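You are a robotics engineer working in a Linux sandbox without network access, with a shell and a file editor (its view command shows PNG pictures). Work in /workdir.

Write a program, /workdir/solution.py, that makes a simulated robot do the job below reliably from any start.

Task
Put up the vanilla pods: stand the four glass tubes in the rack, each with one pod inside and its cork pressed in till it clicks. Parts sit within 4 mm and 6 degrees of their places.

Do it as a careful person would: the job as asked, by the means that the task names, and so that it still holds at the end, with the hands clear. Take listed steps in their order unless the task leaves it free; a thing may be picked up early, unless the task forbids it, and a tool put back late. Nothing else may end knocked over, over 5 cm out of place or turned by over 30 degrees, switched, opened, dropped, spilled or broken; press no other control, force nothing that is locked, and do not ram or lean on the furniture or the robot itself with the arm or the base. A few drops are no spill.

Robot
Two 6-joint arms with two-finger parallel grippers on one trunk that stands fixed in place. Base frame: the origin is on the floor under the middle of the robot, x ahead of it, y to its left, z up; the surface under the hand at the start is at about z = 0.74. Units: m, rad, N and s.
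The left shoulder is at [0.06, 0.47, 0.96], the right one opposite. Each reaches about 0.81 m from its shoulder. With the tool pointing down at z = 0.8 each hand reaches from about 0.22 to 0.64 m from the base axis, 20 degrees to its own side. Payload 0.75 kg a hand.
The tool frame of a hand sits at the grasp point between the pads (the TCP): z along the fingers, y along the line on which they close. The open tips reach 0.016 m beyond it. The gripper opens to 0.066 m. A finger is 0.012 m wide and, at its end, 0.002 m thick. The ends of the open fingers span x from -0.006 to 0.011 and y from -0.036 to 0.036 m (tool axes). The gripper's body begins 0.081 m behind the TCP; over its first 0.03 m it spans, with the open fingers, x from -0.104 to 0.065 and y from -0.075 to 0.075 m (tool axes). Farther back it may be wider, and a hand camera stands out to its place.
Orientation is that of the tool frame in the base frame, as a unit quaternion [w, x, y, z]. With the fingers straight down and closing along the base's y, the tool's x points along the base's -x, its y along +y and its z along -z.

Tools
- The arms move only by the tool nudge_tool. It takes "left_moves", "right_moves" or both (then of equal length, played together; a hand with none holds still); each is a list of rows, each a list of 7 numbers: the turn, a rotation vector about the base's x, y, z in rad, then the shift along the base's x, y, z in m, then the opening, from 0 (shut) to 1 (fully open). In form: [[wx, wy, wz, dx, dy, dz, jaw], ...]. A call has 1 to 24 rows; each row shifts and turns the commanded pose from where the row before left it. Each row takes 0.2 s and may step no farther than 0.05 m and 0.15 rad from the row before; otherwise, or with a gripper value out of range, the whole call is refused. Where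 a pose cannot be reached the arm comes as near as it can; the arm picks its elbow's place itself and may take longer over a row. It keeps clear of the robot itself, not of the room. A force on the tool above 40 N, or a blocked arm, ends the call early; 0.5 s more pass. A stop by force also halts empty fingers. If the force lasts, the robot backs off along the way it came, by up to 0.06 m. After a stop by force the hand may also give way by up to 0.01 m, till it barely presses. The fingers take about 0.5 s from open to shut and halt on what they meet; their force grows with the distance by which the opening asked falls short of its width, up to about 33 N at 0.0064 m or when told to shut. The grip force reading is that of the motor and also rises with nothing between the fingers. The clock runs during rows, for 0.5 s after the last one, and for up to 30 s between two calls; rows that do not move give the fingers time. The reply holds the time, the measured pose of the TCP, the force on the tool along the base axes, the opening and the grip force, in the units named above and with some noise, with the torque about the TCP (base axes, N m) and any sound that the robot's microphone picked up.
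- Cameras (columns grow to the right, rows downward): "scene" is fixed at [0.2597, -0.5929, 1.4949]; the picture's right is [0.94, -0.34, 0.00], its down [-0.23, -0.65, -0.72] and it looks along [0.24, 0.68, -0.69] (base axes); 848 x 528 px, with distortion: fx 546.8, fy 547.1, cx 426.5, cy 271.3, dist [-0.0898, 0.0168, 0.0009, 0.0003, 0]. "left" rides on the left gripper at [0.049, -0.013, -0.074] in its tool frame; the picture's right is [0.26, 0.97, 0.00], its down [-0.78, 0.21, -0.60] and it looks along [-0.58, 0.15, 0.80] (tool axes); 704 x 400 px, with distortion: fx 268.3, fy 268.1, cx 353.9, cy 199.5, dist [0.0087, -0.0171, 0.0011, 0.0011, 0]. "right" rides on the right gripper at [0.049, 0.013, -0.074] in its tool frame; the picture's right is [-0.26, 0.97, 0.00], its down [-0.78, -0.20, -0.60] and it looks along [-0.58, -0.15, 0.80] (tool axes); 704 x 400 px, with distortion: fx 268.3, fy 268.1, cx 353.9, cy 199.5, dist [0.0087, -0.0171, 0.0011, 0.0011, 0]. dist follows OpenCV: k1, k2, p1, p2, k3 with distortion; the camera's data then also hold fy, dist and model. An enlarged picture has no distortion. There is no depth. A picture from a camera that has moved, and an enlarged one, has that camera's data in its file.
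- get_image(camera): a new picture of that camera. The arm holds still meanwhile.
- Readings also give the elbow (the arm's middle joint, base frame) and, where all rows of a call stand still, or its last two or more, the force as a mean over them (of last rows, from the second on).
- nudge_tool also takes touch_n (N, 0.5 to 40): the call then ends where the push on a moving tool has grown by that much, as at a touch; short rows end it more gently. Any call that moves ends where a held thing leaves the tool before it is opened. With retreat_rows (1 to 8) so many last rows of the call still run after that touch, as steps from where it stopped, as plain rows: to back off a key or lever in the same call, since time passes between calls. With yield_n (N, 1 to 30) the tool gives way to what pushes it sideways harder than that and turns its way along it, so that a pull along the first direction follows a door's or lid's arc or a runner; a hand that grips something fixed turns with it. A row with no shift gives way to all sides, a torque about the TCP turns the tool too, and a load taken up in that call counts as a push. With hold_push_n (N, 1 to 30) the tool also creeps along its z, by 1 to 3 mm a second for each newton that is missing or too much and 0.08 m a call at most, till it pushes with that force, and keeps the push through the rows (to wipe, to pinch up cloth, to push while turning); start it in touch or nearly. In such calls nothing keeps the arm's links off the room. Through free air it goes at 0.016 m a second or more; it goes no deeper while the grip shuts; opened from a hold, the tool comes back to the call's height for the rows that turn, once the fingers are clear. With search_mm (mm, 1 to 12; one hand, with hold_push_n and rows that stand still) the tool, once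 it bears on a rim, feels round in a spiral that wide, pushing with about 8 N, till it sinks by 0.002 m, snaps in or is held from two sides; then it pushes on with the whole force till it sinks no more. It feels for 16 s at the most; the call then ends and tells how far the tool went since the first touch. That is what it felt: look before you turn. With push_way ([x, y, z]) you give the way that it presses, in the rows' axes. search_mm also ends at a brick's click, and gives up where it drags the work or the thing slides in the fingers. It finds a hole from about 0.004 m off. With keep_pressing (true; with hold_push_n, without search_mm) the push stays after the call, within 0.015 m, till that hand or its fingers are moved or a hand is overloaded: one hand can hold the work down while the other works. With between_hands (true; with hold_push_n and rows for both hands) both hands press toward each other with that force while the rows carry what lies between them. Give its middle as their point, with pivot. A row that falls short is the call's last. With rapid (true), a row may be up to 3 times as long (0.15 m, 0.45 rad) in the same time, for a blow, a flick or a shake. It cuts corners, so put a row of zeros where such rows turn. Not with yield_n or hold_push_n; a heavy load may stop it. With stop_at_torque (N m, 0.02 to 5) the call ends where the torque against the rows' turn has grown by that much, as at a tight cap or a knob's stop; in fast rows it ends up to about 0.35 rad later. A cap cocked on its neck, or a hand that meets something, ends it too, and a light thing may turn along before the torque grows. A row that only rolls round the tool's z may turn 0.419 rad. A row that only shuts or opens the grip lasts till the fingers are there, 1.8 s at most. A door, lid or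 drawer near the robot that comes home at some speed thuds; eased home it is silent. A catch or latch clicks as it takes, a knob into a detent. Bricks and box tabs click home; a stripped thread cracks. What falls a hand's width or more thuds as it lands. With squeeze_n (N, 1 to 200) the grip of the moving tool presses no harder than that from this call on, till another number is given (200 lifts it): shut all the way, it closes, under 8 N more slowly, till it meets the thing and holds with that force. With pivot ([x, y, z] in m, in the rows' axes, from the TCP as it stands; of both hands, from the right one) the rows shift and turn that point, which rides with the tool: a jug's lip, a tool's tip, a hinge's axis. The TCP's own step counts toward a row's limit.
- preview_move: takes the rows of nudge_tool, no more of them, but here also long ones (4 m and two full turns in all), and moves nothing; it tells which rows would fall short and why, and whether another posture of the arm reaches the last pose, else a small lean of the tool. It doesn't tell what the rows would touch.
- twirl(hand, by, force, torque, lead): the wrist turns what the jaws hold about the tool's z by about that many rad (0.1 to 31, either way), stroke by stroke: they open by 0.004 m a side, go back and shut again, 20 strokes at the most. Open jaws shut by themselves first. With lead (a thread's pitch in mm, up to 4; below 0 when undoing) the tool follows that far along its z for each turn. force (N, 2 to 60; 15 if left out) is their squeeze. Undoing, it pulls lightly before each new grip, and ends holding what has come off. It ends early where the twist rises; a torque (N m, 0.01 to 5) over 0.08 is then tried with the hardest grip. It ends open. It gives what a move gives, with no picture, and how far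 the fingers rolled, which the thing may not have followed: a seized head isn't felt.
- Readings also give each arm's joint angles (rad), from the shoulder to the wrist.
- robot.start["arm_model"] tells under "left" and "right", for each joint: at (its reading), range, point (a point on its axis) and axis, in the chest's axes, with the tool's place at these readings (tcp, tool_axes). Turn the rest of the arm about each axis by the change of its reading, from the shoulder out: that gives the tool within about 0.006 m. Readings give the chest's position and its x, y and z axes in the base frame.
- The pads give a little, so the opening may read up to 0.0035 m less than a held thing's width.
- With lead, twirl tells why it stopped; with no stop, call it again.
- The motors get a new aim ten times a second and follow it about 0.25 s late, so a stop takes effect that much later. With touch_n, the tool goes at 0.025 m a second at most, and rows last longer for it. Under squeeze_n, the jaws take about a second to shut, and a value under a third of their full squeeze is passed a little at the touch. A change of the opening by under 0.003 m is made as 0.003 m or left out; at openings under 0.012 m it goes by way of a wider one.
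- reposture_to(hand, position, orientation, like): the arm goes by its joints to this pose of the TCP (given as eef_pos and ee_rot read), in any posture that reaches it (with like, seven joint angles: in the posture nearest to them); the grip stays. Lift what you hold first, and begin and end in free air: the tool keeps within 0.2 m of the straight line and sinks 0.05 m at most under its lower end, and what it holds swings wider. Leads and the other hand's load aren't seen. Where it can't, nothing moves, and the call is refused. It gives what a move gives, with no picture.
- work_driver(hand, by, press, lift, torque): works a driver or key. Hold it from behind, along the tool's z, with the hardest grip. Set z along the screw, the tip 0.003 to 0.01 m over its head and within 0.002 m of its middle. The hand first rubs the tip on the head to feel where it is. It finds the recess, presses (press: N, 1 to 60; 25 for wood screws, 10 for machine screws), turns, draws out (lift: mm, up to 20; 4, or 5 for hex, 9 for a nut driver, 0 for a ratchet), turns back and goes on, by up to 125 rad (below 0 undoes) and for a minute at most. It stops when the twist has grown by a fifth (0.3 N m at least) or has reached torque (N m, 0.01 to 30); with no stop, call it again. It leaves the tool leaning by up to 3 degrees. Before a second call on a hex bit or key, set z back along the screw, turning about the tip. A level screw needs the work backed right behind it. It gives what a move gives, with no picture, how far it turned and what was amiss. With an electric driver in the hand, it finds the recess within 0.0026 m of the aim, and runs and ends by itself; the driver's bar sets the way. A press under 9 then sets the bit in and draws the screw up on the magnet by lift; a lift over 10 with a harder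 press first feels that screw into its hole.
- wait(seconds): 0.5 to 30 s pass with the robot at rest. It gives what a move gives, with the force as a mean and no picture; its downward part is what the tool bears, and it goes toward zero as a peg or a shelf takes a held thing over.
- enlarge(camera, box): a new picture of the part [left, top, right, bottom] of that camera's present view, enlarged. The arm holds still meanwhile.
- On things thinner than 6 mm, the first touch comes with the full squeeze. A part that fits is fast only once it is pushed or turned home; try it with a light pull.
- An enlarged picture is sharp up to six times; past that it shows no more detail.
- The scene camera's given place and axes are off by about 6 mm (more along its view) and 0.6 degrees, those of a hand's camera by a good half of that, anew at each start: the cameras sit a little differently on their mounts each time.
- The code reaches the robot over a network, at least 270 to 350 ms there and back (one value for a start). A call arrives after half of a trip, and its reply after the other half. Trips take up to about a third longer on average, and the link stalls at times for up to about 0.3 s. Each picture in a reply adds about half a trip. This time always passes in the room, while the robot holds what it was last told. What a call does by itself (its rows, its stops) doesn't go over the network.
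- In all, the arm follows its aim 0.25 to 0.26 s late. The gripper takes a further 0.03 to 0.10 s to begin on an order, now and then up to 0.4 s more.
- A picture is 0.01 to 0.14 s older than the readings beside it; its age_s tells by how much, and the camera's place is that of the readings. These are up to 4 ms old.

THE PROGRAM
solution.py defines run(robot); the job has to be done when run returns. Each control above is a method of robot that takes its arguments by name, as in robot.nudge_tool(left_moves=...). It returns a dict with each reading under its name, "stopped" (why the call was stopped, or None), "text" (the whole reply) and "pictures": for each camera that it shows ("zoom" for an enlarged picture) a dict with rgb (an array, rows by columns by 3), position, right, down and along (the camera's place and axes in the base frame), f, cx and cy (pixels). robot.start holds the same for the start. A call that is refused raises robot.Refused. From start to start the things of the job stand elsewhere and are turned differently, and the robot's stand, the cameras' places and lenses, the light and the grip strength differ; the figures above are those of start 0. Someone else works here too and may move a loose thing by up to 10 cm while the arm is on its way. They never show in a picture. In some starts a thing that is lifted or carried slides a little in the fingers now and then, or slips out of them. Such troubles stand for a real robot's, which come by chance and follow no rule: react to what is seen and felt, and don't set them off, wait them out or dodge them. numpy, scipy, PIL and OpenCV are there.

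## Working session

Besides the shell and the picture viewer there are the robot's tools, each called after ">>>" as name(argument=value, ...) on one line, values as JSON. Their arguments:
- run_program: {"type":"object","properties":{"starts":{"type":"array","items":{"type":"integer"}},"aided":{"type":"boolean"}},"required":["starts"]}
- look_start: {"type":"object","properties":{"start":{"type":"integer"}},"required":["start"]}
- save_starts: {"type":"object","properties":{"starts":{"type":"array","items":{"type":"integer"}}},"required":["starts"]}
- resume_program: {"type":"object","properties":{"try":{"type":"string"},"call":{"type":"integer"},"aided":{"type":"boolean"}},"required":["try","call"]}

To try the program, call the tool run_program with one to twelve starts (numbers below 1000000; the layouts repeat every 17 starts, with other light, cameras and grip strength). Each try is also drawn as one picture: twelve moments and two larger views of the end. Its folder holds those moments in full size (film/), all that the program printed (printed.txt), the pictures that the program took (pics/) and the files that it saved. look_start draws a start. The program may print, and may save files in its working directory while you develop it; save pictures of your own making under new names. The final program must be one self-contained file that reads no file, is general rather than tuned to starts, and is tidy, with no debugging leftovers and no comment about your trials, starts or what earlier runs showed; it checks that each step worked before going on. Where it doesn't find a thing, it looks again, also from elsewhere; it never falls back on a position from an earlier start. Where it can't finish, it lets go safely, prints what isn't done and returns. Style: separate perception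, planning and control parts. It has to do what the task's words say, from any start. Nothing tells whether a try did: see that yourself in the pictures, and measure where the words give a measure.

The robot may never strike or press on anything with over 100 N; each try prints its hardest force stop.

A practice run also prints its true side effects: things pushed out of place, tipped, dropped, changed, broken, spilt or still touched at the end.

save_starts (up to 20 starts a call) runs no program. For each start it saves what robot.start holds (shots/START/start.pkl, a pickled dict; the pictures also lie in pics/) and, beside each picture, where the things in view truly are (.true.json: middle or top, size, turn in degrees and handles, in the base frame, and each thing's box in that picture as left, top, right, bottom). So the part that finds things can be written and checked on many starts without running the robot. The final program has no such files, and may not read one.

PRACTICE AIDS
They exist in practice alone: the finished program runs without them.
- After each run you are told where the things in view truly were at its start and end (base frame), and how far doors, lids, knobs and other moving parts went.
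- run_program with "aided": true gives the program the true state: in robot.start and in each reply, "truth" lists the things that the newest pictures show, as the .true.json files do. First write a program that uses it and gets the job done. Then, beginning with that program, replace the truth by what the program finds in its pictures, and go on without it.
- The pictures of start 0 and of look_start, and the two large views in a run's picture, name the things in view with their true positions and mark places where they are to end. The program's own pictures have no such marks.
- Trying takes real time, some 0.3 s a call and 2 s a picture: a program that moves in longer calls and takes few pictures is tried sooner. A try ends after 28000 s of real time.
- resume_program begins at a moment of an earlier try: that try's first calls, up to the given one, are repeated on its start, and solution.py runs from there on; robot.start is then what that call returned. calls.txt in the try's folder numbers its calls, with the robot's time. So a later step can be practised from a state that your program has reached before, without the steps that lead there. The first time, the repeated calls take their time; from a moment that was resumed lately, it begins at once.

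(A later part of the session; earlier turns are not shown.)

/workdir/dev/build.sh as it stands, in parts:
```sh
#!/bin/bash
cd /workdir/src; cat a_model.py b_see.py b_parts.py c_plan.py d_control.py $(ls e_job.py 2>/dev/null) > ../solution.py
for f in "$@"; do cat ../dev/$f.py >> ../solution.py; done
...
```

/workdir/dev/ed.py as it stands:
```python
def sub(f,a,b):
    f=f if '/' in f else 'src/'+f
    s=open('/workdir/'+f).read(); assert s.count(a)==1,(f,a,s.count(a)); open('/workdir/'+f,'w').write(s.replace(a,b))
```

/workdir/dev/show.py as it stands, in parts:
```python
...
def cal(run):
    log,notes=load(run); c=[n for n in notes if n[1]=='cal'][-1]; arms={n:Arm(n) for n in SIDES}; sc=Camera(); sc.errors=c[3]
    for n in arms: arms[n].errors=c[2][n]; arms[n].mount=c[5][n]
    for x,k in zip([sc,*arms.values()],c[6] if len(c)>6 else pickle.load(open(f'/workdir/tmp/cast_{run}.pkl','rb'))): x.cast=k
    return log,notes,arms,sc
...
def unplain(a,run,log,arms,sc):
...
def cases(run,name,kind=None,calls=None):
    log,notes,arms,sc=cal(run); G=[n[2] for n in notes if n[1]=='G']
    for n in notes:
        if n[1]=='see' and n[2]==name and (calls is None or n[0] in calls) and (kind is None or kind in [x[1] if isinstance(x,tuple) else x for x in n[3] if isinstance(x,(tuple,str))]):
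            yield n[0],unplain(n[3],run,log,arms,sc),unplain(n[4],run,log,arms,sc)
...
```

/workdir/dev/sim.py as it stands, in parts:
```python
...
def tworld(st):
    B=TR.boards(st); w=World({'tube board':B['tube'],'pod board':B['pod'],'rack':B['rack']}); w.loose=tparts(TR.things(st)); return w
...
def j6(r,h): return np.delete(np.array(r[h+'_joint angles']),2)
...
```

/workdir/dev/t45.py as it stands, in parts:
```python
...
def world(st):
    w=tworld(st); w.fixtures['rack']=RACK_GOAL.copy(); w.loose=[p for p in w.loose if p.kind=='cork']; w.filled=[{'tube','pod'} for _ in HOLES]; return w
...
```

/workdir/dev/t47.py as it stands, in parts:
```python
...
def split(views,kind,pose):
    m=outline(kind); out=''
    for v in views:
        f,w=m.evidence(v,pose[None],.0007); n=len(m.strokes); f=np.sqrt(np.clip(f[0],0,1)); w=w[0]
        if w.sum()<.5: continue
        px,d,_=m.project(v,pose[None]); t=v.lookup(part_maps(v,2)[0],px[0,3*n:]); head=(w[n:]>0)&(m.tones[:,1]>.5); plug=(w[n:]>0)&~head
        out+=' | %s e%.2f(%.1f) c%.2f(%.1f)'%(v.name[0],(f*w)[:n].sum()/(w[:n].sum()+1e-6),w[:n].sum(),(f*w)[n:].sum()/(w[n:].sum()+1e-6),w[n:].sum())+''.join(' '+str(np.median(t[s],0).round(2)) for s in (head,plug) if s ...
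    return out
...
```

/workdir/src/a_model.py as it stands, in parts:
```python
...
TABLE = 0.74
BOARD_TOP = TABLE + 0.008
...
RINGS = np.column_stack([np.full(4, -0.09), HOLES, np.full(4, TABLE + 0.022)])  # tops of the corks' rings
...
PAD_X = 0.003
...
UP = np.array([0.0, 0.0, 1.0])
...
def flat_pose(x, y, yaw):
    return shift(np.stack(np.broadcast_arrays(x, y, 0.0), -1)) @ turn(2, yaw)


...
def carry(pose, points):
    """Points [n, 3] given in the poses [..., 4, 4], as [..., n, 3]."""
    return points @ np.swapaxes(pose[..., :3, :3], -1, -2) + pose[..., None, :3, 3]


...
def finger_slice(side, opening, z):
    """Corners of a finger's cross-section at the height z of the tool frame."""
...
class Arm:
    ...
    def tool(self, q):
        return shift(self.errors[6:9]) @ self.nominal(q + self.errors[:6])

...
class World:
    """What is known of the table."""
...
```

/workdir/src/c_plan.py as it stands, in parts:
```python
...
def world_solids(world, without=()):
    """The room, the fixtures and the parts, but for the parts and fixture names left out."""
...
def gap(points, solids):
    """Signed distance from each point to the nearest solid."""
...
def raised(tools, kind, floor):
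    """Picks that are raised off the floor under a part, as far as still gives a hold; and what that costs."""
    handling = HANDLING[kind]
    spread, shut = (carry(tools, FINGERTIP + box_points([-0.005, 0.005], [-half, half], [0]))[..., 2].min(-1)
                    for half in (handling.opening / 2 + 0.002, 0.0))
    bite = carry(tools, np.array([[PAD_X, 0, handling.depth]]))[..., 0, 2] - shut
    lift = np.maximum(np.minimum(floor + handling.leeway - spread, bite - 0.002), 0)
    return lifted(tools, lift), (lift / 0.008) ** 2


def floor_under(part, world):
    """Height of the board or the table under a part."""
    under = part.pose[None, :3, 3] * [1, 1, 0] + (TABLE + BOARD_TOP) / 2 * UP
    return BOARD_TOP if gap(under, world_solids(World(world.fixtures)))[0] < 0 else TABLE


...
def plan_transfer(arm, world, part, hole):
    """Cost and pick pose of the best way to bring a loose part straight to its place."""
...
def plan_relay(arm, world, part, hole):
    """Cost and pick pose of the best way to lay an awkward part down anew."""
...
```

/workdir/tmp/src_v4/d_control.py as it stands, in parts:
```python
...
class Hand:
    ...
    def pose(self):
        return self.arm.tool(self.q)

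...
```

```bash
cd /workdir; cat src/b_parts.py
```

```text
CHANCE_FIT = 0.3  # how well a stroke fits a picture where there is no part
FAINT_FIT, FAIR_FIT, CLEAR_FIT, GOOD_FIT = 0.1, 0.2, 0.3, 0.42  # scores of whole parts


def flanks(heights, radii):
    """Strokes along both sides of a turned body, in the frame whose x axis faces the eye."""
    ends = np.column_stack([np.zeros(len(heights)), np.broadcast_to(radii, len(heights)), heights])
    side = ends[:-1, None] + np.linspace(0.15, 0.85, 3)[:, None] * np.diff(ends, axis=0)[:, None]
    return np.vstack([side, side[:, ::-1] * [1, -1, 1]])


def arcs(height, radius, count, span=np.pi):
    """Strokes round a circle; the middle of the span faces the eye."""
    angles = span * ((2 * np.arange(count)[:, None] + np.linspace(0.3, 1.7, 3)) / count - 1)
    return np.stack([radius * np.cos(angles), radius * np.sin(angles), np.full_like(angles, height)], -1)


class Outline:
    """How a kind of part looks.

    `edges` are pairs of strokes, of three points each, and their weight. `faces` are
    points on its surface with their usual tone, the spread of that tone, and a weight.
    """

    SLOPES = np.radians(np.arange(-90, 91, 3))

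    def __init__(self, kind, edges, faces):
        self.kind = kind
        self.strokes = np.vstack([strokes for strokes, _ in edges])
        self.points = np.vstack([self.strokes.reshape(-1, 3)] + [face[0].reshape(-1, 3) for face in faces])
        self.tones, self.spreads, face_weights = (np.array([face[k] for face in faces for _ in range(face[0].size // 3)])
                                                  for k in (1, 2, 3))
        edge_weights = np.concatenate([np.full(len(strokes), weight) for strokes, weight in edges])
        self.weights = np.array([self.weights_from(slope, edge_weights, face_weights) for slope in self.SLOPES])

    def weights_from(self, slope, edge_weights, face_weights):
        """Weights for an eye at a slope: nothing for what the part hides, less for strokes that coincide."""
        if self.kind != "cork":
            return np.r_[edge_weights, face_weights]
        rays = self.points[:, None] + np.outer(np.arange(0.002, 0.03, 0.001), [np.cos(slope), 0, np.sin(slope)])
        body = [cylinder(np.eye(4), *size) for size in ((0.0134, 0.0004, 0.0115), (0.012, 0, 0.0128),
                                                        (0.0084, -0.0105, 0), (0.007, -0.0128, 0))]
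        edge_free, face_free = np.split(gap(rays, body).min(1) > 0, [3 * len(self.strokes)])
        flat = self.strokes @ np.array([[0, 1, 0], [-np.sin(slope), 0, np.cos(slope)]]).T
        way = flat[:, 2] - flat[:, 0]
        lengths = edge_weights * edge_free.reshape(-1, 3).all(1) * np.linalg.norm(way, axis=1) / 0.006
        apart = (flat[:, None, 1] - flat[:, 1]) @ [1, 1j] / (unit(way) @ [1, 1j] + 1e-9)[:, None]
        same = np.exp(-(apart.real / 0.004) ** 2 - (apart.imag / 0.002) ** 2) * (unit(way) @ unit(way).T) ** 2
        return np.r_[lengths / np.maximum(same @ lengths / (lengths + 1e-9), 1), face_weights * face_free]

    def project(self, view, poses):
        """Pixels and depths of the points for each pose, and the weights of what the view shows."""
        eye = np.einsum("nji,nj->ni", poses[:, :3, :3], view.pose[:3, 3] - poses[:, :3, 3])
        heading, slope = np.arctan2(eye[:, 1], eye[:, 0]), np.arcsin(unit(eye)[:, 2])
        points = carry(poses @ turn(2, heading), self.points)
        if self.kind == "pod":
            points += poses[:, None, :3, 1] * pod_bow(self.points[:, 2])[:, None]
        pixels, depth = view.project(points)
        edges, faces = np.split(view.shows(pixels, depth), [3 * len(self.strokes)], 1)
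        shown = np.hstack([edges.reshape(len(poses), -1, 3).all(2), faces])
        return pixels, depth, shown * self.weights[np.rint(np.degrees(slope) / 3 + 30).astype(int)]

    def evidence(self, view, poses, reach):
        """For each pose, how well each stroke and face point fits the view, from 0 to 1, and their weights."""
        pixels, depth, weights = self.project(view, poses)
        blur = reach * view.focal / max(np.median(depth[0]), 0.05)
        strokes, faces = np.split(pixels, [3 * len(self.strokes)], 1)
        strokes = strokes.reshape(len(poses), -1, 3, 2)
        x, y = np.moveaxis(unit(strokes[:, :, 2] - strokes[:, :, 0]), -1, 0)
        found = edges_at(view, strokes, blur).mean(2)
        return np.hstack([1.6 * (found[..., 0] * (y * y - x * x) - found[..., 1] * 2 * x * y),
                          likeness(tones_at(view, faces, blur), self.tones, self.spreads)]), weights


def likeness(tones, usual, spread):
    return np.exp(-0.5 * (((tones - usual) / spread) ** 2).sum(-1))


LABEL_TONE = (5.0, 0.06, 0.33), (0.55, 0.09, 0.18)
POD_TONE = (3.97, 0.46, 0.43), (0.35, 0.19, 0.23)
HEAD_TONE = (4.45, 0.59, 0.85), (0.55, 0.19, 0.27)
PLUG_TONE = (4.55, 0.45, 0.84), (0.6, 0.15, 0.22)
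REDDISH = (4.4, 0.9, 0.9), (2.0, 0.4, 1.0)


@functools.cache
def outline(kind):
    if kind == "tube":
        half, label, glass = LENGTH[kind] / 2, 0.0123, 0.011
        return Outline(kind, [(flanks(np.linspace(-half, LABEL[0], 6), glass), 0.8),
                              (flanks([LABEL[1], half], glass), 0.8), (flanks(LABEL, label), 2.5),
                              (arcs(LABEL[0], label, 3, 1.3), 1.0), (arcs(LABEL[1], label, 3, 1.3), 1.0),
                              (arcs(-half, glass, 6), 0.4), (arcs(half, glass, 6), 0.4)],
                       [(np.vstack([arcs(z, label, 2, 1.0) for z in np.linspace(*LABEL, 7)[1::2]]), *LABEL_TONE, 0.3)])
    if kind == "pod":
        heights = np.linspace(-0.5, 0.5, 13) * LENGTH[kind]
        tips = np.array([[[0, y, z] for y in (-0.0007, 0, 0.0007)] for z in heights[[0, -1]]])
        return Outline(kind, [(flanks(heights, np.interp(heights, *POD_PROFILE)), 1.0), (tips, 1.5)],
                       [(np.linspace(-0.065, 0.065, 18)[:, None] * UP, *POD_TONE, 0.5)])
    return Outline(kind, [(flanks([0.0005, 0.0115], 0.014), 1.0), (flanks([-0.0105, -0.0005], 0.009), 1.0),
                          (arcs(0.013, 0.0126, 10), 0.7), (arcs(0.0115, 0.014, 10), 1.0),
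                          (arcs(0.0, 0.014, 10), 1.0), (arcs(-0.013, 0.0076, 6), 1.0),
                          (arcs(-0.0005, 0.009, 6), 0.7)],
                   [(np.vstack([arcs(0.013, 0.009, 3), arcs(0.013, 0.004, 1), arcs(0.0, 0.0118, 3),
                                arcs(0.006, 0.014, 2, 1.2)]), *HEAD_TONE, 0.4),
                    (np.vstack([arcs(-0.013, 0.0045, 2), arcs(-0.007, 0.009, 1, 1.2)]), *PLUG_TONE, 0.4)])


MID_TONE = np.float32([4.05, 0.0, 0.0])
MAP_STEP = np.float32(1 / 80)


def part_maps(view, blur):
    """The picture's tones and edges, blurred by about so many pixels and packed into bytes.

    An edge is the doubled angle of its normal, as a vector that is the longer the clearer the edge is.
    """
    level = max(0, round(2 * np.log2(blur / 0.8)))
    if level not in view.maps:
        blur = 0.8 * 2 ** (level / 2)
        image = cv2.GaussianBlur(view.tones(), (0, 0), blur)
        dx, dy = (cv2.Sobel(image, -1, *order, scale=blur / 8) for order in ((1, 0), (0, 1)))
        xx, yy, xy = (cv2.transform(product, np.array([[0.65, 1.2, 0.5]])) for product in (dx * dx, dy * dy, dx * dy))
        scale = 0.65 * (xx + yy) + 1.3 * cv2.GaussianBlur(xx + yy, (0, 0), 2.5 * blur) + 0.03 ** 2
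        maps = image - MID_TONE, np.dstack([(xx - yy) / scale, 2 * xy / scale])
        view.maps[level] = [np.clip(each / MAP_STEP + 128.5, 0, 255).astype(np.uint8) for each in maps]
    return view.maps[level]


def tones_at(view, pixels, blur=1.0):
    return (view.lookup(part_maps(view, blur)[0], pixels) - np.float32(128)) * MAP_STEP + MID_TONE


def edges_at(view, pixels, blur):
    return (view.lookup(part_maps(view, blur)[1], pixels) - np.float32(128)) * MAP_STEP


def scoring(views, kind, reach, prior=lambda poses: 0):
    """A function that tells the evidence for a part at each of some poses; edges count within the reach."""
    def score(poses):
        values = np.zeros(len(poses))
        for view, chunk in itertools.product(views, np.array_split(np.arange(len(poses)), len(poses) // 2000 + 1)):
            fits, weights = outline(kind).evidence(view, poses[chunk], reach)
            values[chunk] += ((fits - CHANCE_FIT) * weights).sum(1)
        return values + prior(poses)
    return score


def rated(views, kind, pose):
    """The part with a score from 0 to 1, which is high where enough is shown and edges and colours fit all round."""
    model = outline(kind)
    fits, weights = (np.vstack(column) for column in zip(*[model.evidence(view, pose[None], 0.0007) for view in views]))
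    edges, colours = ((np.sqrt(np.clip(fit, 0, 1)) * weight).sum() / (weight.sum() + 0.5)
                      for fit, weight in zip(*[np.split(each, [len(model.strokes)], 1) for each in (fits, weights)]))
    share = weights.sum(1).max() / model.weights.sum(1).mean()
    return Part(kind, pose, float(edges ** 2 * colours ** 0.7 * min(1.0, 0.4 + share)))


def improve(score, pose, spread):
    """The pose near the given one with the best score; the spread is along and about its own axes."""
    return pose @ twist(climb(lambda rows: score(pose @ twist(rows)), np.zeros(6), spread, 5, 100)[0])


def leading_poses(score, poses, kind, count):
    """The best poses that differ clearly from each other."""
    values, ends = score(poses), carry(poses, spine(kind, 2))
    chosen = []
    for _ in range(count):
        chosen.append(values.argmax())
        values[np.linalg.norm(ends - ends[chosen[-1]], axis=-1).max(-1) < 0.009] = -np.inf
    return poses[chosen]


def fit_part(views, kind, starts, prior):
    """The pose that fits best, from any of the starts."""
    fits = []
    for pose in starts:
        for reach, spread in ((0.001, 0.002), (0.0006, 0.0007)):
            score = scoring(views, kind, reach, prior)
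            if kind == "pod":
                pose = leading_poses(score, pose @ turn(2, SPINS[::4]), kind, 1)[0]
            pose = improve(score, pose, [spread] * 3 + [1.5 * spread / LENGTH[kind]] * 2 + [0.3 * (kind == "pod")])
        fits.append(pose)
    return leading_poses(score, np.array(fits), kind, 1)[0]


def doubt(misses, spread):
    """Cost of misses that are mostly within the spread, but now and then far beyond it."""
    return 1.5 * np.log1p((misses / spread) ** 2).reshape(len(misses), -1).sum(1)


def resting(kind, fixtures):
    """Prior of a loose part: it rests on the table or on a fixture, lying or on an end."""
    supports = [TABLE_TOP] + [solid for name, place in fixtures.items()
                              for solid in fixture_solids(name, place, bare=True)]
    rings = carry(flat_pose(*fixtures["pod board"]), RINGS)
    ring_solids = fixture_solids("pod board", fixtures["pod board"])[-len(RINGS):]
    rims = np.vstack([radius * circle(12) + height * UP
                      for height, radius in ((0.013, 0.0126), (0.011, 0.014), (0.0, 0.014), (-0.013, 0.0076))])

    def cork(poses):
        off_ring = np.linalg.norm(poses[:, None, :2, 3] - rings[:, :2], axis=-1).min(1)
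        in_its_wall = np.clip(np.minimum(off_ring - 0.003, 0.02 - off_ring) / 0.003, 0, 1)
        tilt = np.degrees(np.arccos(np.clip(poses[:, 2, 2], -1, 1)))
        steady = np.exp(-((tilt[:, None] - CORK_TILTS) / 6) ** 2) @ [3.5, 2, 2, 3.5] - 2
        on_flat, on_ring = (gap(carry(poses, rims), solids).min(1) - 0.0005 for solids in (supports, ring_solids))
        return np.maximum(steady - 5 * in_its_wall - doubt(on_flat, 0.002), -2 - doubt(np.minimum(on_flat, on_ring), 0.002))

    def rod(poses):
        gaps = gap(carry(poses, spine(kind, 20)), supports)
        afloat = gaps.reshape(-1, 2, 10).min(2) - (RADIUS[kind] if kind == "tube" else max(POD_PROFILE[1]))
        lying = doubt(afloat, 0.0015) + 0.5 * doubt(poses[:, 2, 2], 0.04)
        standing = doubt(np.column_stack([gaps.min(1), 0.1 * poses[:, :2, 2]]), 0.0015)
        return -np.minimum(lying, standing if kind == "tube" else np.inf)

    return cork if kind == "cork" else rod


def colour_spots(views, kind, area):
    """Points of the area (corners) where a kind's colour stands out, each with the view that shows it best."""
    xs, ys = (np.arange(area[:, k].min(), area[:, k].max(), 0.002) for k in (0, 1))
    points = box_points(xs, ys, [TABLE + 0.026]).reshape(len(xs), len(ys), 3)
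    tone, blur = {"tube": (LABEL_TONE, 2.5), "pod": (POD_TONE, 1.5), "cork": (REDDISH, 3.5)}[kind]
    blobs, central = [], []
    for view in views:
        pixels, depth = view.project(points)
        like = likeness(tones_at(view, pixels), *tone) * view.shows(pixels, depth)
        blobs.append(cv2.GaussianBlur(like, (0, 0), blur) - cv2.GaussianBlur(like, (0, 0), 3 * blur))
        central.append(np.maximum(0.6 - np.abs(pixels / view.size - 0.5).max(-1), 0))
    best, best_view = np.max(blobs, 0), np.argmax(np.multiply(blobs, central), 0)
    peaks = np.argwhere((best > 0.04) & (best == cv2.dilate(best, np.ones((11, 11)))))
    peaks = peaks[np.argsort(-best[tuple(peaks.T)])][:50]
    return [(points[i, j], views[best_view[i, j]]) for i, j in peaks]


def board_poses(kind, fixtures):
    """Poses in which a tube lies on its rests or a cork stands on the pod board; colour tells little there."""
    if kind == "tube":
        x, y, heading = grid(np.arange(-0.015, 0.016, 0.005), np.arange(-0.1, 0.1, 0.003),
                             np.radians([-3, 0, 3, 177, 180, 183]))
        poses = flat_pose(*fixtures["tube board"]) @ flat_pose(x, y, heading) @ turn(1, np.pi / 2)
        return shift((TABLE + 0.027) * UP) @ poses
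    x, y, tilt = grid(*[np.arange(-half, half, 0.004) for half in BOARD_HALF["pod board"]], [0, np.pi])
    return shift(RINGS[0, 2] * UP) @ flat_pose(*fixtures["pod board"]) @ flat_pose(x, y, 0) @ turn(1, tilt)


def empty_rings(view, place):
    """Points along the lines of sight into those rings of the pod board whose dark hole is seen."""
    middles = carry(flat_pose(*place), RINGS)
    pixels, depth = view.project(middles[:, None] + np.vstack([0.004 * circle(8), 0.0115 * circle(8)]))
    hole, rim = np.split(tones_at(view, pixels)[..., 0], 2, 1)
    empty = view.shows(pixels, depth).all(1) & (np.median(rim, 1) - np.median(hole, 1) > 0.4)
    rays = unit(view.pose[:3, 3] - middles[empty])
    return (middles[empty] + np.arange(-0.03, 0.04, 0.004)[:, None, None] * rays).reshape(-1, 3)


def covers(part, points):
    """Whether a part is a cork with some of the points well inside it."""
    return part.kind == "cork" and (gap(points, part_solids(part.kind, part.pose)) < -0.003).any()


def cork_poses(middles):
    """Corks turned every way, at each of the points."""
    tilt, heading = np.radians([(tilt, heading) for tilt in (0, 30, 64, 90, 120, 150, 180)
                                for heading in range(0, 360, 15 if tilt % 180 else 360)]).T
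    return (shift(middles)[:, None] @ turn(2, heading) @ turn(1, tilt)).reshape(-1, 4, 4)


def spot_poses(kind, spot, eye):
    """Poses that a part may have whose colour shows to the eye at the spot."""
    around = np.arange(-0.008, 0.009, 0.004)
    if kind == "cork":
        return cork_poses(spot + box_points(around, around, [-0.006]))
    near = np.array([-0.0035, 0.0, 0.0035])
    heights, asides = (np.mean(LABEL) + near, near) if kind == "tube" else (np.arange(-0.05, 0.051, 0.01), [0.0])
    heading, height, aside = grid(np.radians(np.arange(0, 360, 4)), heights, asides)
    lying = shift(spot) @ turn(2, heading) @ turn(1, np.pi / 2) @ shift(np.column_stack([0 * aside, aside, -height]))
    if kind == "pod":
        return lying
    label = spot + (eye - spot) * (TABLE + LENGTH[kind] / 2 + np.mean(LABEL) - spot[2]) / (eye[2] - spot[2])
    return np.vstack([lying, shift(label + box_points(1.5 * around, 1.5 * around, [-np.mean(LABEL)]))])


def look_alikes(kind, pose, eye, prior):
    """The likelier ones of the poses that look much the same from the eye: nearer or farther, and pitched."""
    ray = unit(pose[:3, 3] - eye)
    depth, pitch = grid(np.arange(-0.06, 0.031, 0.002), [0.0] if kind == "cork" else np.radians(np.arange(-36, 37, 3)))
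    poses = twist(np.outer(pitch, np.r_[0, 0, 0, unit(np.cross(ray, pose[:3, 2]))])) @ pose
    poses[:, :3, 3] = pose[:3, 3] + np.outer(depth, ray)
    return (poses[np.argsort(-prior(poses))[:120], None] @ shift(0.15 * spine(kind, 7))).reshape(-1, 4, 4)


def fit_loose(views, kind, pose, fixtures):
    """The loose part near a pose, whichever way round it lies."""
    views, prior = views_of(views, pose), resting(kind, fixtures)
    if kind == "cork":
        poses = cork_poses(pose[:3, 3] + box_points(*[(-0.004, 0.0, 0.004)] * 3))
        others = leading_poses(scoring(views, kind, 0.0013, prior), poses, kind, 5)
    else:
        others = [pose @ turn(0, np.pi)]
    part = rated(views, kind, fit_part(views, kind, [pose, *others], prior))
    on_rack = carry(part.pose, spine(kind, 2))[:, 2].min() > RACK_TOP - 0.005
    if on_rack or prior(part.pose[None])[0] < (-3.5 if kind == "cork" else -9):
        part.score *= 0.6
    return part


def rough_parts(views, kind, fixtures, area):
    """Parts that may be in the area, the likeliest first, each with the view that it was guessed from."""
    rough = []
    for spot, view in colour_spots(views, kind, area):
        poses = spot_poses(kind, spot, view.pose[:3, 3])
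        values = scoring([view], kind, 0.0016)(poses)
        rough.append((Part(kind, poses[values.argmax()], values.max()), view))
    poses = board_poses(kind, fixtures)
    poses = poses[within(poses[:, :3, 3], area)]
    if kind != "pod" and len(poses):
        for pose in leading_poses(scoring(views, kind, 0.0016), poses, kind, min(14, len(poses) // 150 + 1)):
            values = [scoring([view], kind, 0.0016)(pose[None])[0] for view in views]
            rough.append((Part(kind, pose, max(values)), views[np.argmax(values)]))
    return sorted(rough, key=lambda entry: -entry[0].score)


def find_loose(views, kind, fixtures, area, guesses=(), tries=10):
    """Loose parts of a kind in the area, the clearest first; `guesses` are poses where they may be."""
    prior, eye = resting(kind, fixtures), views[0].pose[:3, 3]
    vacant = np.vstack([empty_rings(view, fixtures["pod board"]) for view in views])
    fits = [fit_loose(views, kind, pose, fixtures) for pose in guesses]
    for rough, view in rough_parts(views, kind, fixtures, area):
        settled = any(part.score > GOOD_FIT and overlap(rough, part, view.pose[:3, 3]) for part in fits)
        if len(fits) < tries and not settled and not covers(rough, vacant):
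            spread = [0.0015, 0.0015, 0.005 if kind == "pod" else 0.002] + [0.004 / LENGTH[kind]] * 2 + [0.5]
            pose = improve(scoring([view], kind, 0.001), rough.pose, spread)
            poses = look_alikes(kind, pose, view.pose[:3, 3], prior)
            values = scoring(views_of(views, rough.pose), kind, 0.001, prior)(poses)
            fits.append(fit_loose(views, kind, poses[values.argmax()], fixtures))
    found = []
    for part in sorted(fits, key=lambda part: -part.score):
        least = 0.5 if covers(part, vacant) else FAIR_FIT
        if part.score > least and not any(overlap(part, other, eye) for other in found):
            found.append(part)
    return [part for part in found if within(part.pose[:3, 3], WORK_AREA)]


def weigh_doubts(parts, world, eye):
    """The parts, the likeliest first; those that were of no use before lose some of their score."""
    for part, doubted in itertools.product(parts, world.doubted):
        if part.kind == doubted.kind and overlap(part, doubted, eye):
            part.score *= 0.6
    return sorted(parts, key=lambda part: -part.score)


def views_of(views, pose):
    """The views that hold the place of a pose."""
    margins = [np.abs(view.project(pose[None, :3, 3])[0][0] / view.size - 0.5).max() for view in views]
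    return [view for view, margin in zip(views, margins) if margin <= max(0.5, min(margins))]


def parallax(views, area):
    """Sine of the widest angle, seen from above, at which two of the views look at an area."""
    ways = [unit(area.mean(0)[:2] - view.pose[:2, 3]) for view in views]
    return max((abs(np.linalg.det(pair)) for pair in itertools.combinations(ways, 2)), default=0.0)


def overlap(a, b, eye):
    """Whether two parts of a kind are in truth one: they share their room, or one covers the other to the eye."""
    ours, theirs = (carry(part.pose, spine(part.kind, 21)) for part in (a, b))
    apart = np.linalg.norm(ours[:, None] - theirs, axis=-1).min(1)
    aside = np.linalg.norm(np.cross(ours[:, None] - eye, unit(theirs - eye)), axis=-1).min(1)
    return (apart < 0.005 + RADIUS[a.kind]).mean() > 0.25 or (aside < 0.008).mean() > 0.6


def refit_loose(views, part, fixtures):
    """A loose part as seen anew near where it was, or None."""
    parts = find_loose(views, part.kind, fixtures, surround(part, 0.03), [part.pose], 6)
    return next((each for each in parts if each.score > CLEAR_FIT and distance(each.pose, part.pose) < 0.03), None)


def refit_held(views, held, tool):
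    """A held part as it truly sits in the fingers, where it may have slid and turned; or None."""
    kind, centre = held.kind, FINGERTIP - 0.008 * UP
    gripped, play = carry(inverse(held.pose), centre[None])[0, 2] * UP, 0.002 / LENGTH[kind]

    def prior(poses):
        in_hand = inverse(tool) @ poses
        slid = carry(in_hand, gripped[None])[:, 0] - carry(held.pose, gripped[None])
        turned = np.linalg.norm(in_hand[:, :3, 2] - held.pose[:3, 2], axis=1)
        return -doubt(np.column_stack([slid / 0.004, in_hand[:, 1, 2] / play, turned / (1.5 * play)]), 1)

    angles = np.arange(-180, 180, 12) if kind == "cork" else np.arange(-70, 71, 2.5)
    angle, along, across, aside = grid(np.radians(angles), np.linspace(-0.15, 0.15, 11) * max(LENGTH[kind], 0.06),
                                       np.arange(-0.015, 0.016, 0.003), [-0.003, 0, 0.003])
    poses = tool @ shift(centre) @ turn(1, angle) @ shift(-centre) @ held.pose
    poses[:, :3, 3] += (along[:, None] * poses[:, :3, 2] + aside[:, None] * tool[:3, 1]
                        + across[:, None] * np.cross(tool[:3, 1], poses[:, :3, 2]))
    starts = [tool @ held.pose, *leading_poses(scoring(views, kind, 0.0013, prior), poses, kind, 3)]
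    part = rated(views, kind, fit_part(views, kind, starts, prior))
    return Part(kind, inverse(tool) @ part.pose, part.score) if part.score > FAIR_FIT else None


def fit_seated(views, kind, seat):
    """A tube or cork that stands upright at its seat or a little beside it."""
    def prior(poses):
        return -0.5 * (((poses[:, :3, 3] - seat[:3, 3]) / [0.003, 0.003, 0.002]) ** 2).sum(1)

    place, views = np.zeros(3), views_of(views, seat @ shift(np.mean(LABEL) * (kind == "tube") * UP))
    for reach, spread in ((0.0016, 0.003), (0.001, 0.0012), (0.0006, 0.0006)):
        score = scoring(views, kind, reach, prior)
        place = climb(lambda rows: score(shift(rows) @ seat), place, [spread] * 3, 3, 80)[0]
    return rated(views, kind, shift(place) @ seat)


def register(view, world, kind, hole):
    """Correct a view's pose by what a part of the kind is put into. Returns whether that worked."""
    if kind == "tube":
        return register_on_rack(view, world.fixtures["rack"])
    view.hide_behind(rack_block(world))
    return register_on_tube(view, world.seat("tube", hole))


def register_on_tube(view, seat):
    """Shift a view's pose so that it shows a standing tube right at its seat. Returns whether that worked."""
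    tube = fit_seated([view], "tube", seat)
    view.pose = seat @ inverse(tube.pose) @ view.pose
    return tube.score > 0.12


def pod_shadow(view, seat):
    """How much darker than beside it the darkest line down a standing tube is; None if too little is shown."""
    way = view.pose[:3, 3] - seat[:3, 3]
    across = unit(np.cross(UP, way))
    low, high = grid(*[np.arange(-0.008, 0.0081, 0.001)] * 2)
    share = np.linspace(0, 1, 16)
    aside = (np.outer(low, 1 - share) + np.outer(high, share))[..., None] + [-0.005, -0.0012, 0.0012, 0.005]
    heights = RACK_TOP + 0.008 + 0.066 * share - seat[2, 3]
    pixels, depth = view.project(seat[:3, 3] + aside[..., None] * across + heights[:, None, None] * UP)
    shown = view.shows(pixels, depth).all((0, 2))
    if shown.sum() < 10 or abs(unit(way)[2]) > 0.8:
        return None
    light = tones_at(view, pixels[:, shown], 0.0006 * view.focal / depth.mean())[..., 0]
    darker = np.minimum(light[..., 0], light[..., 3]) - np.maximum(light[..., 1], light[..., 2])
    return float(np.median(darker, 1).max())


def find_contents(views, world, hole):
    """What a hole holds. Less evidence is asked for what is known to be there."""
    known = world.filled[hole]
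    tube, cork = (fit_seated(views, kind, world.seat(kind, hole)) for kind in ("tube", "cork"))
    if tube.score < (0.05 if "tube" in known else 0.15):
        return set()
    shadows = [shadow for shadow in (pod_shadow(view, tube.pose) for view in views) if shadow is not None]
    has_pod = max(shadows) > (0.12 if "pod" in known else 0.2) if shadows else "pod" in known
    has_cork = cork.score > (0.12 if "cork" in known else 0.3)
    return {"tube"} | ({"pod"} if has_pod else set()) | ({"cork"} | known & {"click"} if has_cork else set())


def hide_behind_rack(views, world):
    for view in views:
        view.hide_behind(rack_block(world))
    return views


def mask_views(views, world):
    """Note in the views what the rack, its tubes and the leaflet hide, and the dark sides of the boards."""
    tubes = [block(world.seat("tube", hole), (-0.013, -0.013, -0.08), (0.013, 0.013, 0.098))
             for hole, kinds in enumerate(world.filled) if kinds]
    for view, solid in itertools.product(views, [rack_block(world), *LEAFLET, *tubes]):
        view.hide_behind(solid)
    for view, (name, place) in itertools.product(views, world.fixtures.items()):
        a, b = np.add(BOARD_HALF.get(name, RACK_FOOT_HALF), 0.001)
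        view.hide_behind(block(flat_pose(*place), (-a, -b, TABLE - 0.003), (a, b, BOARD_TOP + 0.004)), -0.05, True)
    return views


def update_world(world, views, held_kinds):
    """Find what is in each hole, and as many loose parts as are neither there nor held."""
    hide_behind_rack(views, world)
    world.filled = [find_contents(views, world, hole) for hole in range(len(HOLES))]
    mask_views(views, world)
    known, world.loose = world.loose, []
    for kind in KINDS:
        count = sum(kind not in kinds for kinds in world.filled) - held_kinds.count(kind)
        guesses = [part.pose for part in known if part.kind == kind]
        if count > 0:
            parts = find_loose(views, kind, world.fixtures, WORK_AREA, guesses)
            world.loose += weigh_doubts(parts, world, views[0].pose[:3, 3])[:count]
```

```bash
cd /workdir/dev; cat > t72.py <<'E'
from t68 import *
run=sys.argv[1]; log,notes,arms,sc=cal(run)
for c in map(int,sys.argv[2:]):
    for call,b,a in cases(run,'refit_loose',calls=[c]):
        n=[n for n in notes if n[1]=='see' and n[2]=='refit_loose' and n[0]==c][0]; seen=unplain(n[4][1],run,log,arms,sc); seen=[x for x in notes if x[0]==c and x[1]=='see' and x[2]=='refit_loose'][0]
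        break
    st=[n for n in notes if n[1]=='state' and n[2]=='choose' and n[0]<=c][-1]; w=unplain(st[3],run,log,arms,sc)
    n=[n for n in notes if n[1]=='see' and n[2]=='refit_loose' and n[0]==c][0]
    before=unplain(n[3][1],run,log,arms,sc); r=n[4] if n[4] and n[4][0]=='part' else None
    print(len(n),[type(x) for x in n[3:]])
    p=unplain(n[4],run,log,arms,sc)
    hole=[x for x in notes if x[1]=='job' and x[2]=='fetch' and x[0]<=c][-1][3][1]
    w.loose=[x for x in w.loose if x.kind!='pod']
    for name,q in (('before',before),('after',p)):
        w.loose.append(q)
        print(c,name,q.pose[:3,3].round(4),q.pose[:3,2].round(2),'hole',hole,[(a.name,'%.1f %.1f'%(plan_transfer(a,w,q,hole)[0],plan_relay(a,w,q,hole)[0])) for a in arms.values()], len(w.misses))
        w.loose.remove(q)
E
python t72.py 021_start35 624 669 698 704 747; python t72.py 021_start42 508
```

```text
6 [<class 'list'>, <class 'tuple'>, <class 'list'>]
624 before [ 0.3597 -0.0301  0.7423] [-0.83  0.56  0.  ] hole 0 [('left', 'inf 9.1'), ('right', 'inf 6.9')] 3
624 after [ 0.3617 -0.0312  0.7426] [-0.83  0.56 -0.  ] hole 0 [('left', 'inf 9.0'), ('right', 'inf 6.6')] 3
6 [<class 'list'>, <class 'tuple'>, <class 'list'>]
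669 before [ 0.3435 -0.1571  0.742 ] [-0.83  0.55 -0.  ] hole 0 [('left', 'inf 8.6'), ('right', 'inf 5.8')] 3
669 after [ 0.3432 -0.1573  0.7417] [-0.84  0.55 -0.  ] hole 0 [('left', 'inf inf'), ('right', 'inf inf')] 3
6 [<class 'list'>, <class 'tuple'>, <class 'list'>]
698 before [ 0.3435 -0.1572  0.7421] [-0.83  0.55 -0.  ] hole 0 [('left', '4.0 7.5'), ('right', '3.0 5.7')] 4
698 after [ 0.3433 -0.1571  0.7422] [-0.84  0.55 -0.01] hole 0 [('left', '4.8 7.5'), ('right', '3.5 5.7')] 4
6 [<class 'list'>, <class 'tuple'>, <class 'list'>]
704 before [ 0.3434 -0.1574  0.7419] [-0.84  0.55 -0.01] hole 0 [('left', 'inf 8.3'), ('right', 'inf 5.8')] 4
704 after [ 0.3434 -0.1571  0.7424] [-0.83  0.55 -0.  ] hole 0 [('left', '3.9 7.3'), ('right', '2.8 5.5')] 4
6 [<class 'list'>, <class 'tuple'>, <class 'list'>]
747 before [ 0.3393 -0.1609  0.742 ] [ 1.   -0.02  0.  ] hole 0 [('left', 'inf 9.2'), ('right', '3.1 5.8')] 4
747 after [ 0.3392 -0.161   0.7418] [ 1.   -0.02 -0.  ] hole 0 [('left', 'inf inf'), ('right', 'inf inf')] 4
6 [<class 'list'>, <class 'tuple'>, <class 'list'>]
508 before [ 0.351  -0.0368  0.7431] [-1.   -0.02 -0.02] hole 0 [('left', '4.4 8.7'), ('right', '4.3 7.0')] 0
508 after [ 0.3521 -0.0351  0.7416] [-1.   -0.02  0.  ] hole 0 [('left', 'inf inf'), ('right', 'inf inf')] 0
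```

```bash
cd /workdir; cp -r src tmp/src_v5; cd dev; cat > /tmp/e1.py <<'E'
from ed import sub
sub('c_plan.py','''    bite = carry(tools, np.array([[PAD_X, 0, handling.depth]]))[..., 0, 2] - shut
    lift = np.maximum(np.minimum(floor + handling.leeway - spread, bite - 0.002), 0)
''','''    axis = np.maximum(carry(tools, np.array([[PAD_X, 0, handling.depth]]))[..., 0, 2], floor + 0.003)
    lift = np.maximum(np.minimum(floor + handling.leeway - spread, axis - shut - 0.002), 0)
''')
sub('c_plan.py','''    """Height of the board or the table under a part."""
    under = part.pose[None, :3, 3] * [1, 1, 0] + (TABLE + BOARD_TOP) / 2 * UP
    return BOARD_TOP if gap(under, world_solids(World(world.fixtures)))[0] < 0 else TABLE
''','''    """Height of what a part rests on: the table, a board or, for a cork, a ring that must not be gripped with it."""
    levels = np.array([TABLE, BOARD_TOP] + [RINGS[0, 2] - 0.001] * (part.kind == "cork"))
    probes = part.pose[:3, 3] * [1, 1, 0] + np.outer(levels - 0.002, UP)
    return levels[gap(probes, world_solids(World(world.fixtures))) < 0].max()
''')
E
PYTHONPATH=. python /tmp/e1.py; cat sim.py | head -40; python t72.py 021_start35 669 747; python t72.py 021_start42 508; python t42.py 0 1 2 3 4 5 6 7
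```

```text
import sys,time,os
sys.path.insert(0,'/workdir/dev')
import truth as TR, pickle
for f in ('a_model','b_see','b_parts','c_plan','d_control','e_job'):
    if os.path.exists(f'/workdir/src/{f}.py'): exec(compile(open(f'/workdir/src/{f}.py').read(),f,'exec'))
np.set_printoptions(precision=4,suppress=True,linewidth=170)
KN={'glass tube':'tube','whole vanilla pod':'pod','cork':'cork'}
def tparts(T):
    out=[]
    for t in T:
        if t['name'] in KN and not any(np.linalg.norm(p.pose[:3,3]-t['centre'])<.003 and p.kind==KN[t['name']] for p in out): out.append(Part(KN[t['name']],axis_pose(t['centre'],TR.axis(t))))
    return out
def tworld(st):
    B=TR.boards(st); w=World({'tube board':B['tube'],'pod board':B['pod'],'rack':B['rack']}); w.loose=tparts(TR.things(st)); return w
def desc(T): 
    z=T[:3,2]; return 'lean %3.0f head %4.0f xup %4.1f ytilt %3.0f'%(np.degrees(np.arccos(-z[2])),np.degrees(np.arctan2(z[1],z[0])),T[2,0],np.degrees(np.arcsin(T[2,1])))
def mkarm(n):
    a=Arm(n); a.mount=twist(np.array({'left':[48.5,-12.9,-74.1,-544,-419,1264],'right':[48.7,13,-74,-448,-583,1759.5]}[n])/1e3); return a
def load(run):
    d=f'/workdir/runs/{run}'; log,notes=pickle.load(open(d+'/log.pkl','rb')); return log,notes
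def picture(run,log,i,name='zoom'):
    import glob
    fs=sorted(glob.glob(f'/workdir/runs/{run}/pics/*_zoom.png'),key=lambda f:int(os.path.basename(f).split('_')[0])); k=sum(1 for l in log[:i] if l[0]=='enlarge' and not isinstance(l[2],str))
    p=dict(log[i][2]['pictures'][name]); p['rgb']=cv2.imread(fs[k] if name=='zoom' else f'/workdir/runs/{run}/pics/000_{name}.png')[...,::-1]; return p
def j6(r,h): return np.delete(np.array(r[h+'_joint angles']),2)
def getview(run,log,i,arms,scene):
    r=reading(log,i); c=log[i][1]['camera']; bl=[(arms[h],j6(r,h),r[h+'_gripper_width']) for h in SIDES]
    v=View(picture(run,log,i),scene if c=='scene' else arms[c],None if c=='scene' else j6(r,c),bl); v.name=c; v.call=i; v.truth=log[i][2].get('truth'); return v
def sheet(ims,cols,w,name='a'):
    h=int(w*.6); ims=[cv2.resize(np.ascontiguousarray(i[...,::-1]),(w,h),interpolation=cv2.INTER_AREA) for i in ims]; ims+=[ims[0]*0]*(-len(ims)%cols)
    cv2.imwrite(f'/workdir/tmp/{name}.png',np.vstack([np.hstack(ims[i:i+cols]) for i in range(0,len(ims),cols)]))

def reading(log,i):
    while isinstance(log[i][2],str) or 'left_joint angles' not in log[i][2]: i-=1
    return log[i][2]
def commands(log):
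    C={}; out=[]
    for name,kw,r in log:
        if name=='reposture_to' and not isinstance(r,str):
            T=shift(kw['position']); T[:3,:3]=TR.quatR(np.array(kw['orientation'])); C[kw['hand']]=T
6 [<class 'list'>, <class 'tuple'>, <class 'list'>]
669 before [ 0.3435 -0.1571  0.742 ] [-0.83  0.55 -0.  ] hole 0 [('left', '3.8 7.1'), ('right', '2.7 5.3')] 3
669 after [ 0.3432 -0.1573  0.7417] [-0.84  0.55 -0.  ] hole 0 [('left', '4.1 7.1'), ('right', '2.8 5.3')] 3
6 [<class 'list'>, <class 'tuple'>, <class 'list'>]
747 before [ 0.3393 -0.1609  0.742 ] [ 1.   -0.02  0.  ] hole 0 [('left', 'inf 8.9'), ('right', '2.9 5.4')] 4
747 after [ 0.3392 -0.161   0.7418] [ 1.   -0.02 -0.  ] hole 0 [('left', 'inf 8.9'), ('right', '3.0 5.4')] 4
6 [<class 'list'>, <class 'tuple'>, <class 'list'>]
508 before [ 0.351  -0.0368  0.7431] [-1.   -0.02 -0.02] hole 0 [('left', '4.2 8.7'), ('right', '4.1 7.0')] 0
508 after [ 0.3521 -0.0351  0.7416] [-1.   -0.02  0.  ] hole 0 [('left', '5.4 8.6'), ('right', '5.2 8.0')] 0
0 4 r2:0.1(tip18) | r0:0.2(tip18) | r0:0.4(tip24) | r180:1.6(tip3)>r90:0.3(tip5) 12s
1 4 r2:0.1(tip18) | r0:0.1(tip9) | r0:0.1(tip9) | r180:3.0(tip3)>r90:0.4(tip4) 11s
2 4 r0:0.1(tip18) | r90:0.5(tip4) | r180:1.7(tip3)>r90:0.3(tip5) | r180:1.7(tip3)>r90:0.4(tip5) 19s
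3 4 r0:0.1(tip18) | r0:0.1(tip9) | r0:0.4(tip24) | r180:1.6(tip3)>r90:0.4(tip5) 13s
4 4 r0:0.1(tip18) | r2:0.1(tip18) | r0:0.1(tip18) | r180:1.7(tip3)>r90:0.4(tip5) 11s
5 4 r0:0.1(tip18) | r0:0.4(tip24) | r0:0.4(tip24) | r180:1.7(tip3)>r89:0.4(tip5) 9s
6 4 r0:0.3(tip9) | r0:0.4(tip24) | r0:1.2(tip9) | r180:1.8(tip3)>r90:0.4(tip4) 8s
7 4 r0:0.1(tip18) | r0:0.1(tip18) | r0:0.1(tip18) | r180:2.1(tip3)>r90:0.4(tip4) 9s
```

```bash
cd /workdir/dev; cat > /tmp/t.py <<'E'
from sim import *
for st in range(17):
    w=tworld(st); R=carry(flat_pose(*w.fixtures['pod board']),RINGS)
    print(st,['%.0f/%.1f/%.0f/%.0f'%(1e3*np.linalg.norm(R[:,:2]-p.pose[:2,3],axis=1).min(),1e3*(p.pose[2,3]-TABLE),np.degrees(np.arccos(np.clip(p.pose[2,2],-1,1))),1e3*(floor_under(p,w)-TABLE)) for p in w.loose if p.kind=='cork'])
E
PYTHONPATH=. python /tmp/t.py
```

```text
Traceback (most recent call last):
  File "/tmp/t.py", line 1, in <module>
    from sim import *
  File "/workdir/dev/sim.py", line 3, in <module>
    import truth as TR, pickle
  File "/workdir/dev/truth.py", line 1, in <module>
    from util import *; from kin import *
    ^^^^^^^^^^^^^^^^^^
  File "/workdir/dev/util.py", line 1, in <module>
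    import numpy as np, json, pickle, cv2
ModuleNotFoundError: No module named 'cv2'
```

```bash
cd /workdir/dev; echo $PYTHONPATH; cp /tmp/t.py t73.py; python t73.py
```

```text
0 ['32/22.0/0/8', '113/13.0/180/0', '24/22.0/3/8', '0/23.0/0/21']
1 ['78/13.0/180/0', '24/22.0/3/8', '112/13.0/0/0', '49/13.0/0/0']
2 ['60/14.0/90/0', '102/13.0/180/0', '26/22.0/0/8', '84/13.0/180/0']
3 ['46/13.0/0/0', '31/22.0/0/8', '1/23.0/0/21', '94/13.0/180/0']
4 ['30/22.0/0/8', '173/13.0/180/0', '25/22.0/3/8', '33/22.0/0/8']
5 ['1/23.0/0/21', '0/23.0/0/21', '175/13.0/180/0', '27/22.0/0/8']
6 ['51/13.0/0/0', '0/23.0/0/21', '200/13.0/0/0', '103/13.0/180/0']
7 ['29/22.0/0/8', '118/13.0/180/0', '35/22.0/0/8', '36/22.0/0/8']
8 ['69/14.0/90/0', '150/13.0/180/0', '23/22.0/4/8', '24/22.0/3/8']
9 ['0/23.0/0/21', '0/23.0/0/21', '0/23.0/0/21', '26/22.0/3/8']
10 ['23/22.0/3/8', '62/14.0/90/0', '28/22.0/0/8', '163/13.0/0/0']
11 ['118/12.0/64/0', '26/22.0/3/8', '90/13.0/180/0', '96/13.0/180/0']
12 ['27/22.0/3/8', '23/22.0/3/8', '156/13.0/180/0', '60/14.0/90/0']
13 ['78/14.0/90/0', '31/22.0/0/8', '157/22.0/0/8', '36/22.0/0/8']
14 ['131/14.0/90/0', '193/12.0/64/0', '29/22.0/0/8', '1/23.0/0/21']
15 ['22/22.0/3/8', '0/23.0/0/21', '36/22.0/0/8', '44/12.0/65/0']
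16 ['23/22.0/4/8', '29/22.0/0/8', '23/22.0/3/8', '118/13.0/180/0']
```

```bash
cd /workdir/dev; cat > t73.py <<'E'
from show import *
for run in sys.argv[1:]:
    log,notes,arms,sc=cal(run)
    moved=[int(l.split()[0]) for l in open(f'/workdir/runs/{run}/spy.txt') if 'moved pod board' in l]
    for i,(name,kw,r) in enumerate(log):
        if name=='nudge_tool' and kw.get('squeeze_n')==30 and not isinstance(r,str):
            h='left' if 'left_moves' in kw else 'right'; T=arms[h].tool(j6(r,h))
            st=[n for n in notes if n[1]=='state' and n[0]<=i][-1]; R=carry(flat_pose(*st[3][1]['pod board']),RINGS)
            c=carry(T,np.array([[PAD_X,0,.007]]))[0]; tip=carry(T,finger_slice(1,0,.016))[:,2].min()-TABLE
            if tip>.015: print(run,i,'ring dist %.0f tip %.1f w %.1f'%(1e3*np.linalg.norm(R[:,:2]-c[:2],axis=1).min(),1e3*tip,1e3*r[h+'_gripper_width']),'MOVED' if any(0<m-i<45 for m in moved) else '')
E
python t73.py 019_start{19,20,24,27,29,31,33,34} 021_start{35,40,42,43,47,51,52}
```

```text
019_start19 419 ring dist 27 tip 20.0 w 25.9 
019_start20 572 ring dist 1 tip 17.4 w 26.5 MOVED
019_start24 568 ring dist 29 tip 17.4 w 25.9 
019_start24 599 ring dist 37 tip 18.8 w 26.6 
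019_start24 629 ring dist 36 tip 17.8 w 26.2 
019_start27 426 ring dist 24 tip 17.9 w 25.9 
019_start27 460 ring dist 29 tip 18.2 w 25.9 
019_start31 521 ring dist 1 tip 20.3 w 26.5 
019_start31 547 ring dist 28 tip 18.2 w 26.0 
019_start33 462 ring dist 23 tip 17.9 w 26.4 
019_start33 501 ring dist 29 tip 19.3 w 26.0 
019_start33 574 ring dist 24 tip 18.5 w 26.0 
021_start35 871 ring dist 24 tip 17.6 w 26.2 
021_start40 810 ring dist 0 tip 18.4 w 26.4 
021_start42 831 ring dist 24 tip 19.3 w 26.5 
021_start43 715 ring dist 1 tip 17.8 w 26.6 MOVED
021_start43 747 ring dist 1 tip 18.1 w 26.2 MOVED
021_start43 941 ring dist 3 tip 20.2 w 26.6 MOVED
021_start43 998 ring dist 3 tip 18.3 w 26.6 MOVED
021_start47 760 ring dist 36 tip 18.8 w 26.1 
021_start47 790 ring dist 36 tip 17.6 w 26.0 
021_start47 817 ring dist 157 tip 18.7 w 26.1 
021_start47 845 ring dist 31 tip 18.1 w 26.4 
021_start51 736 ring dist 1 tip 18.3 w 26.5 MOVED
021_start51 799 ring dist 71 tip 19.0 w 26.0 
021_start52 885 ring dist 22 tip 19.1 w 26.4 
```

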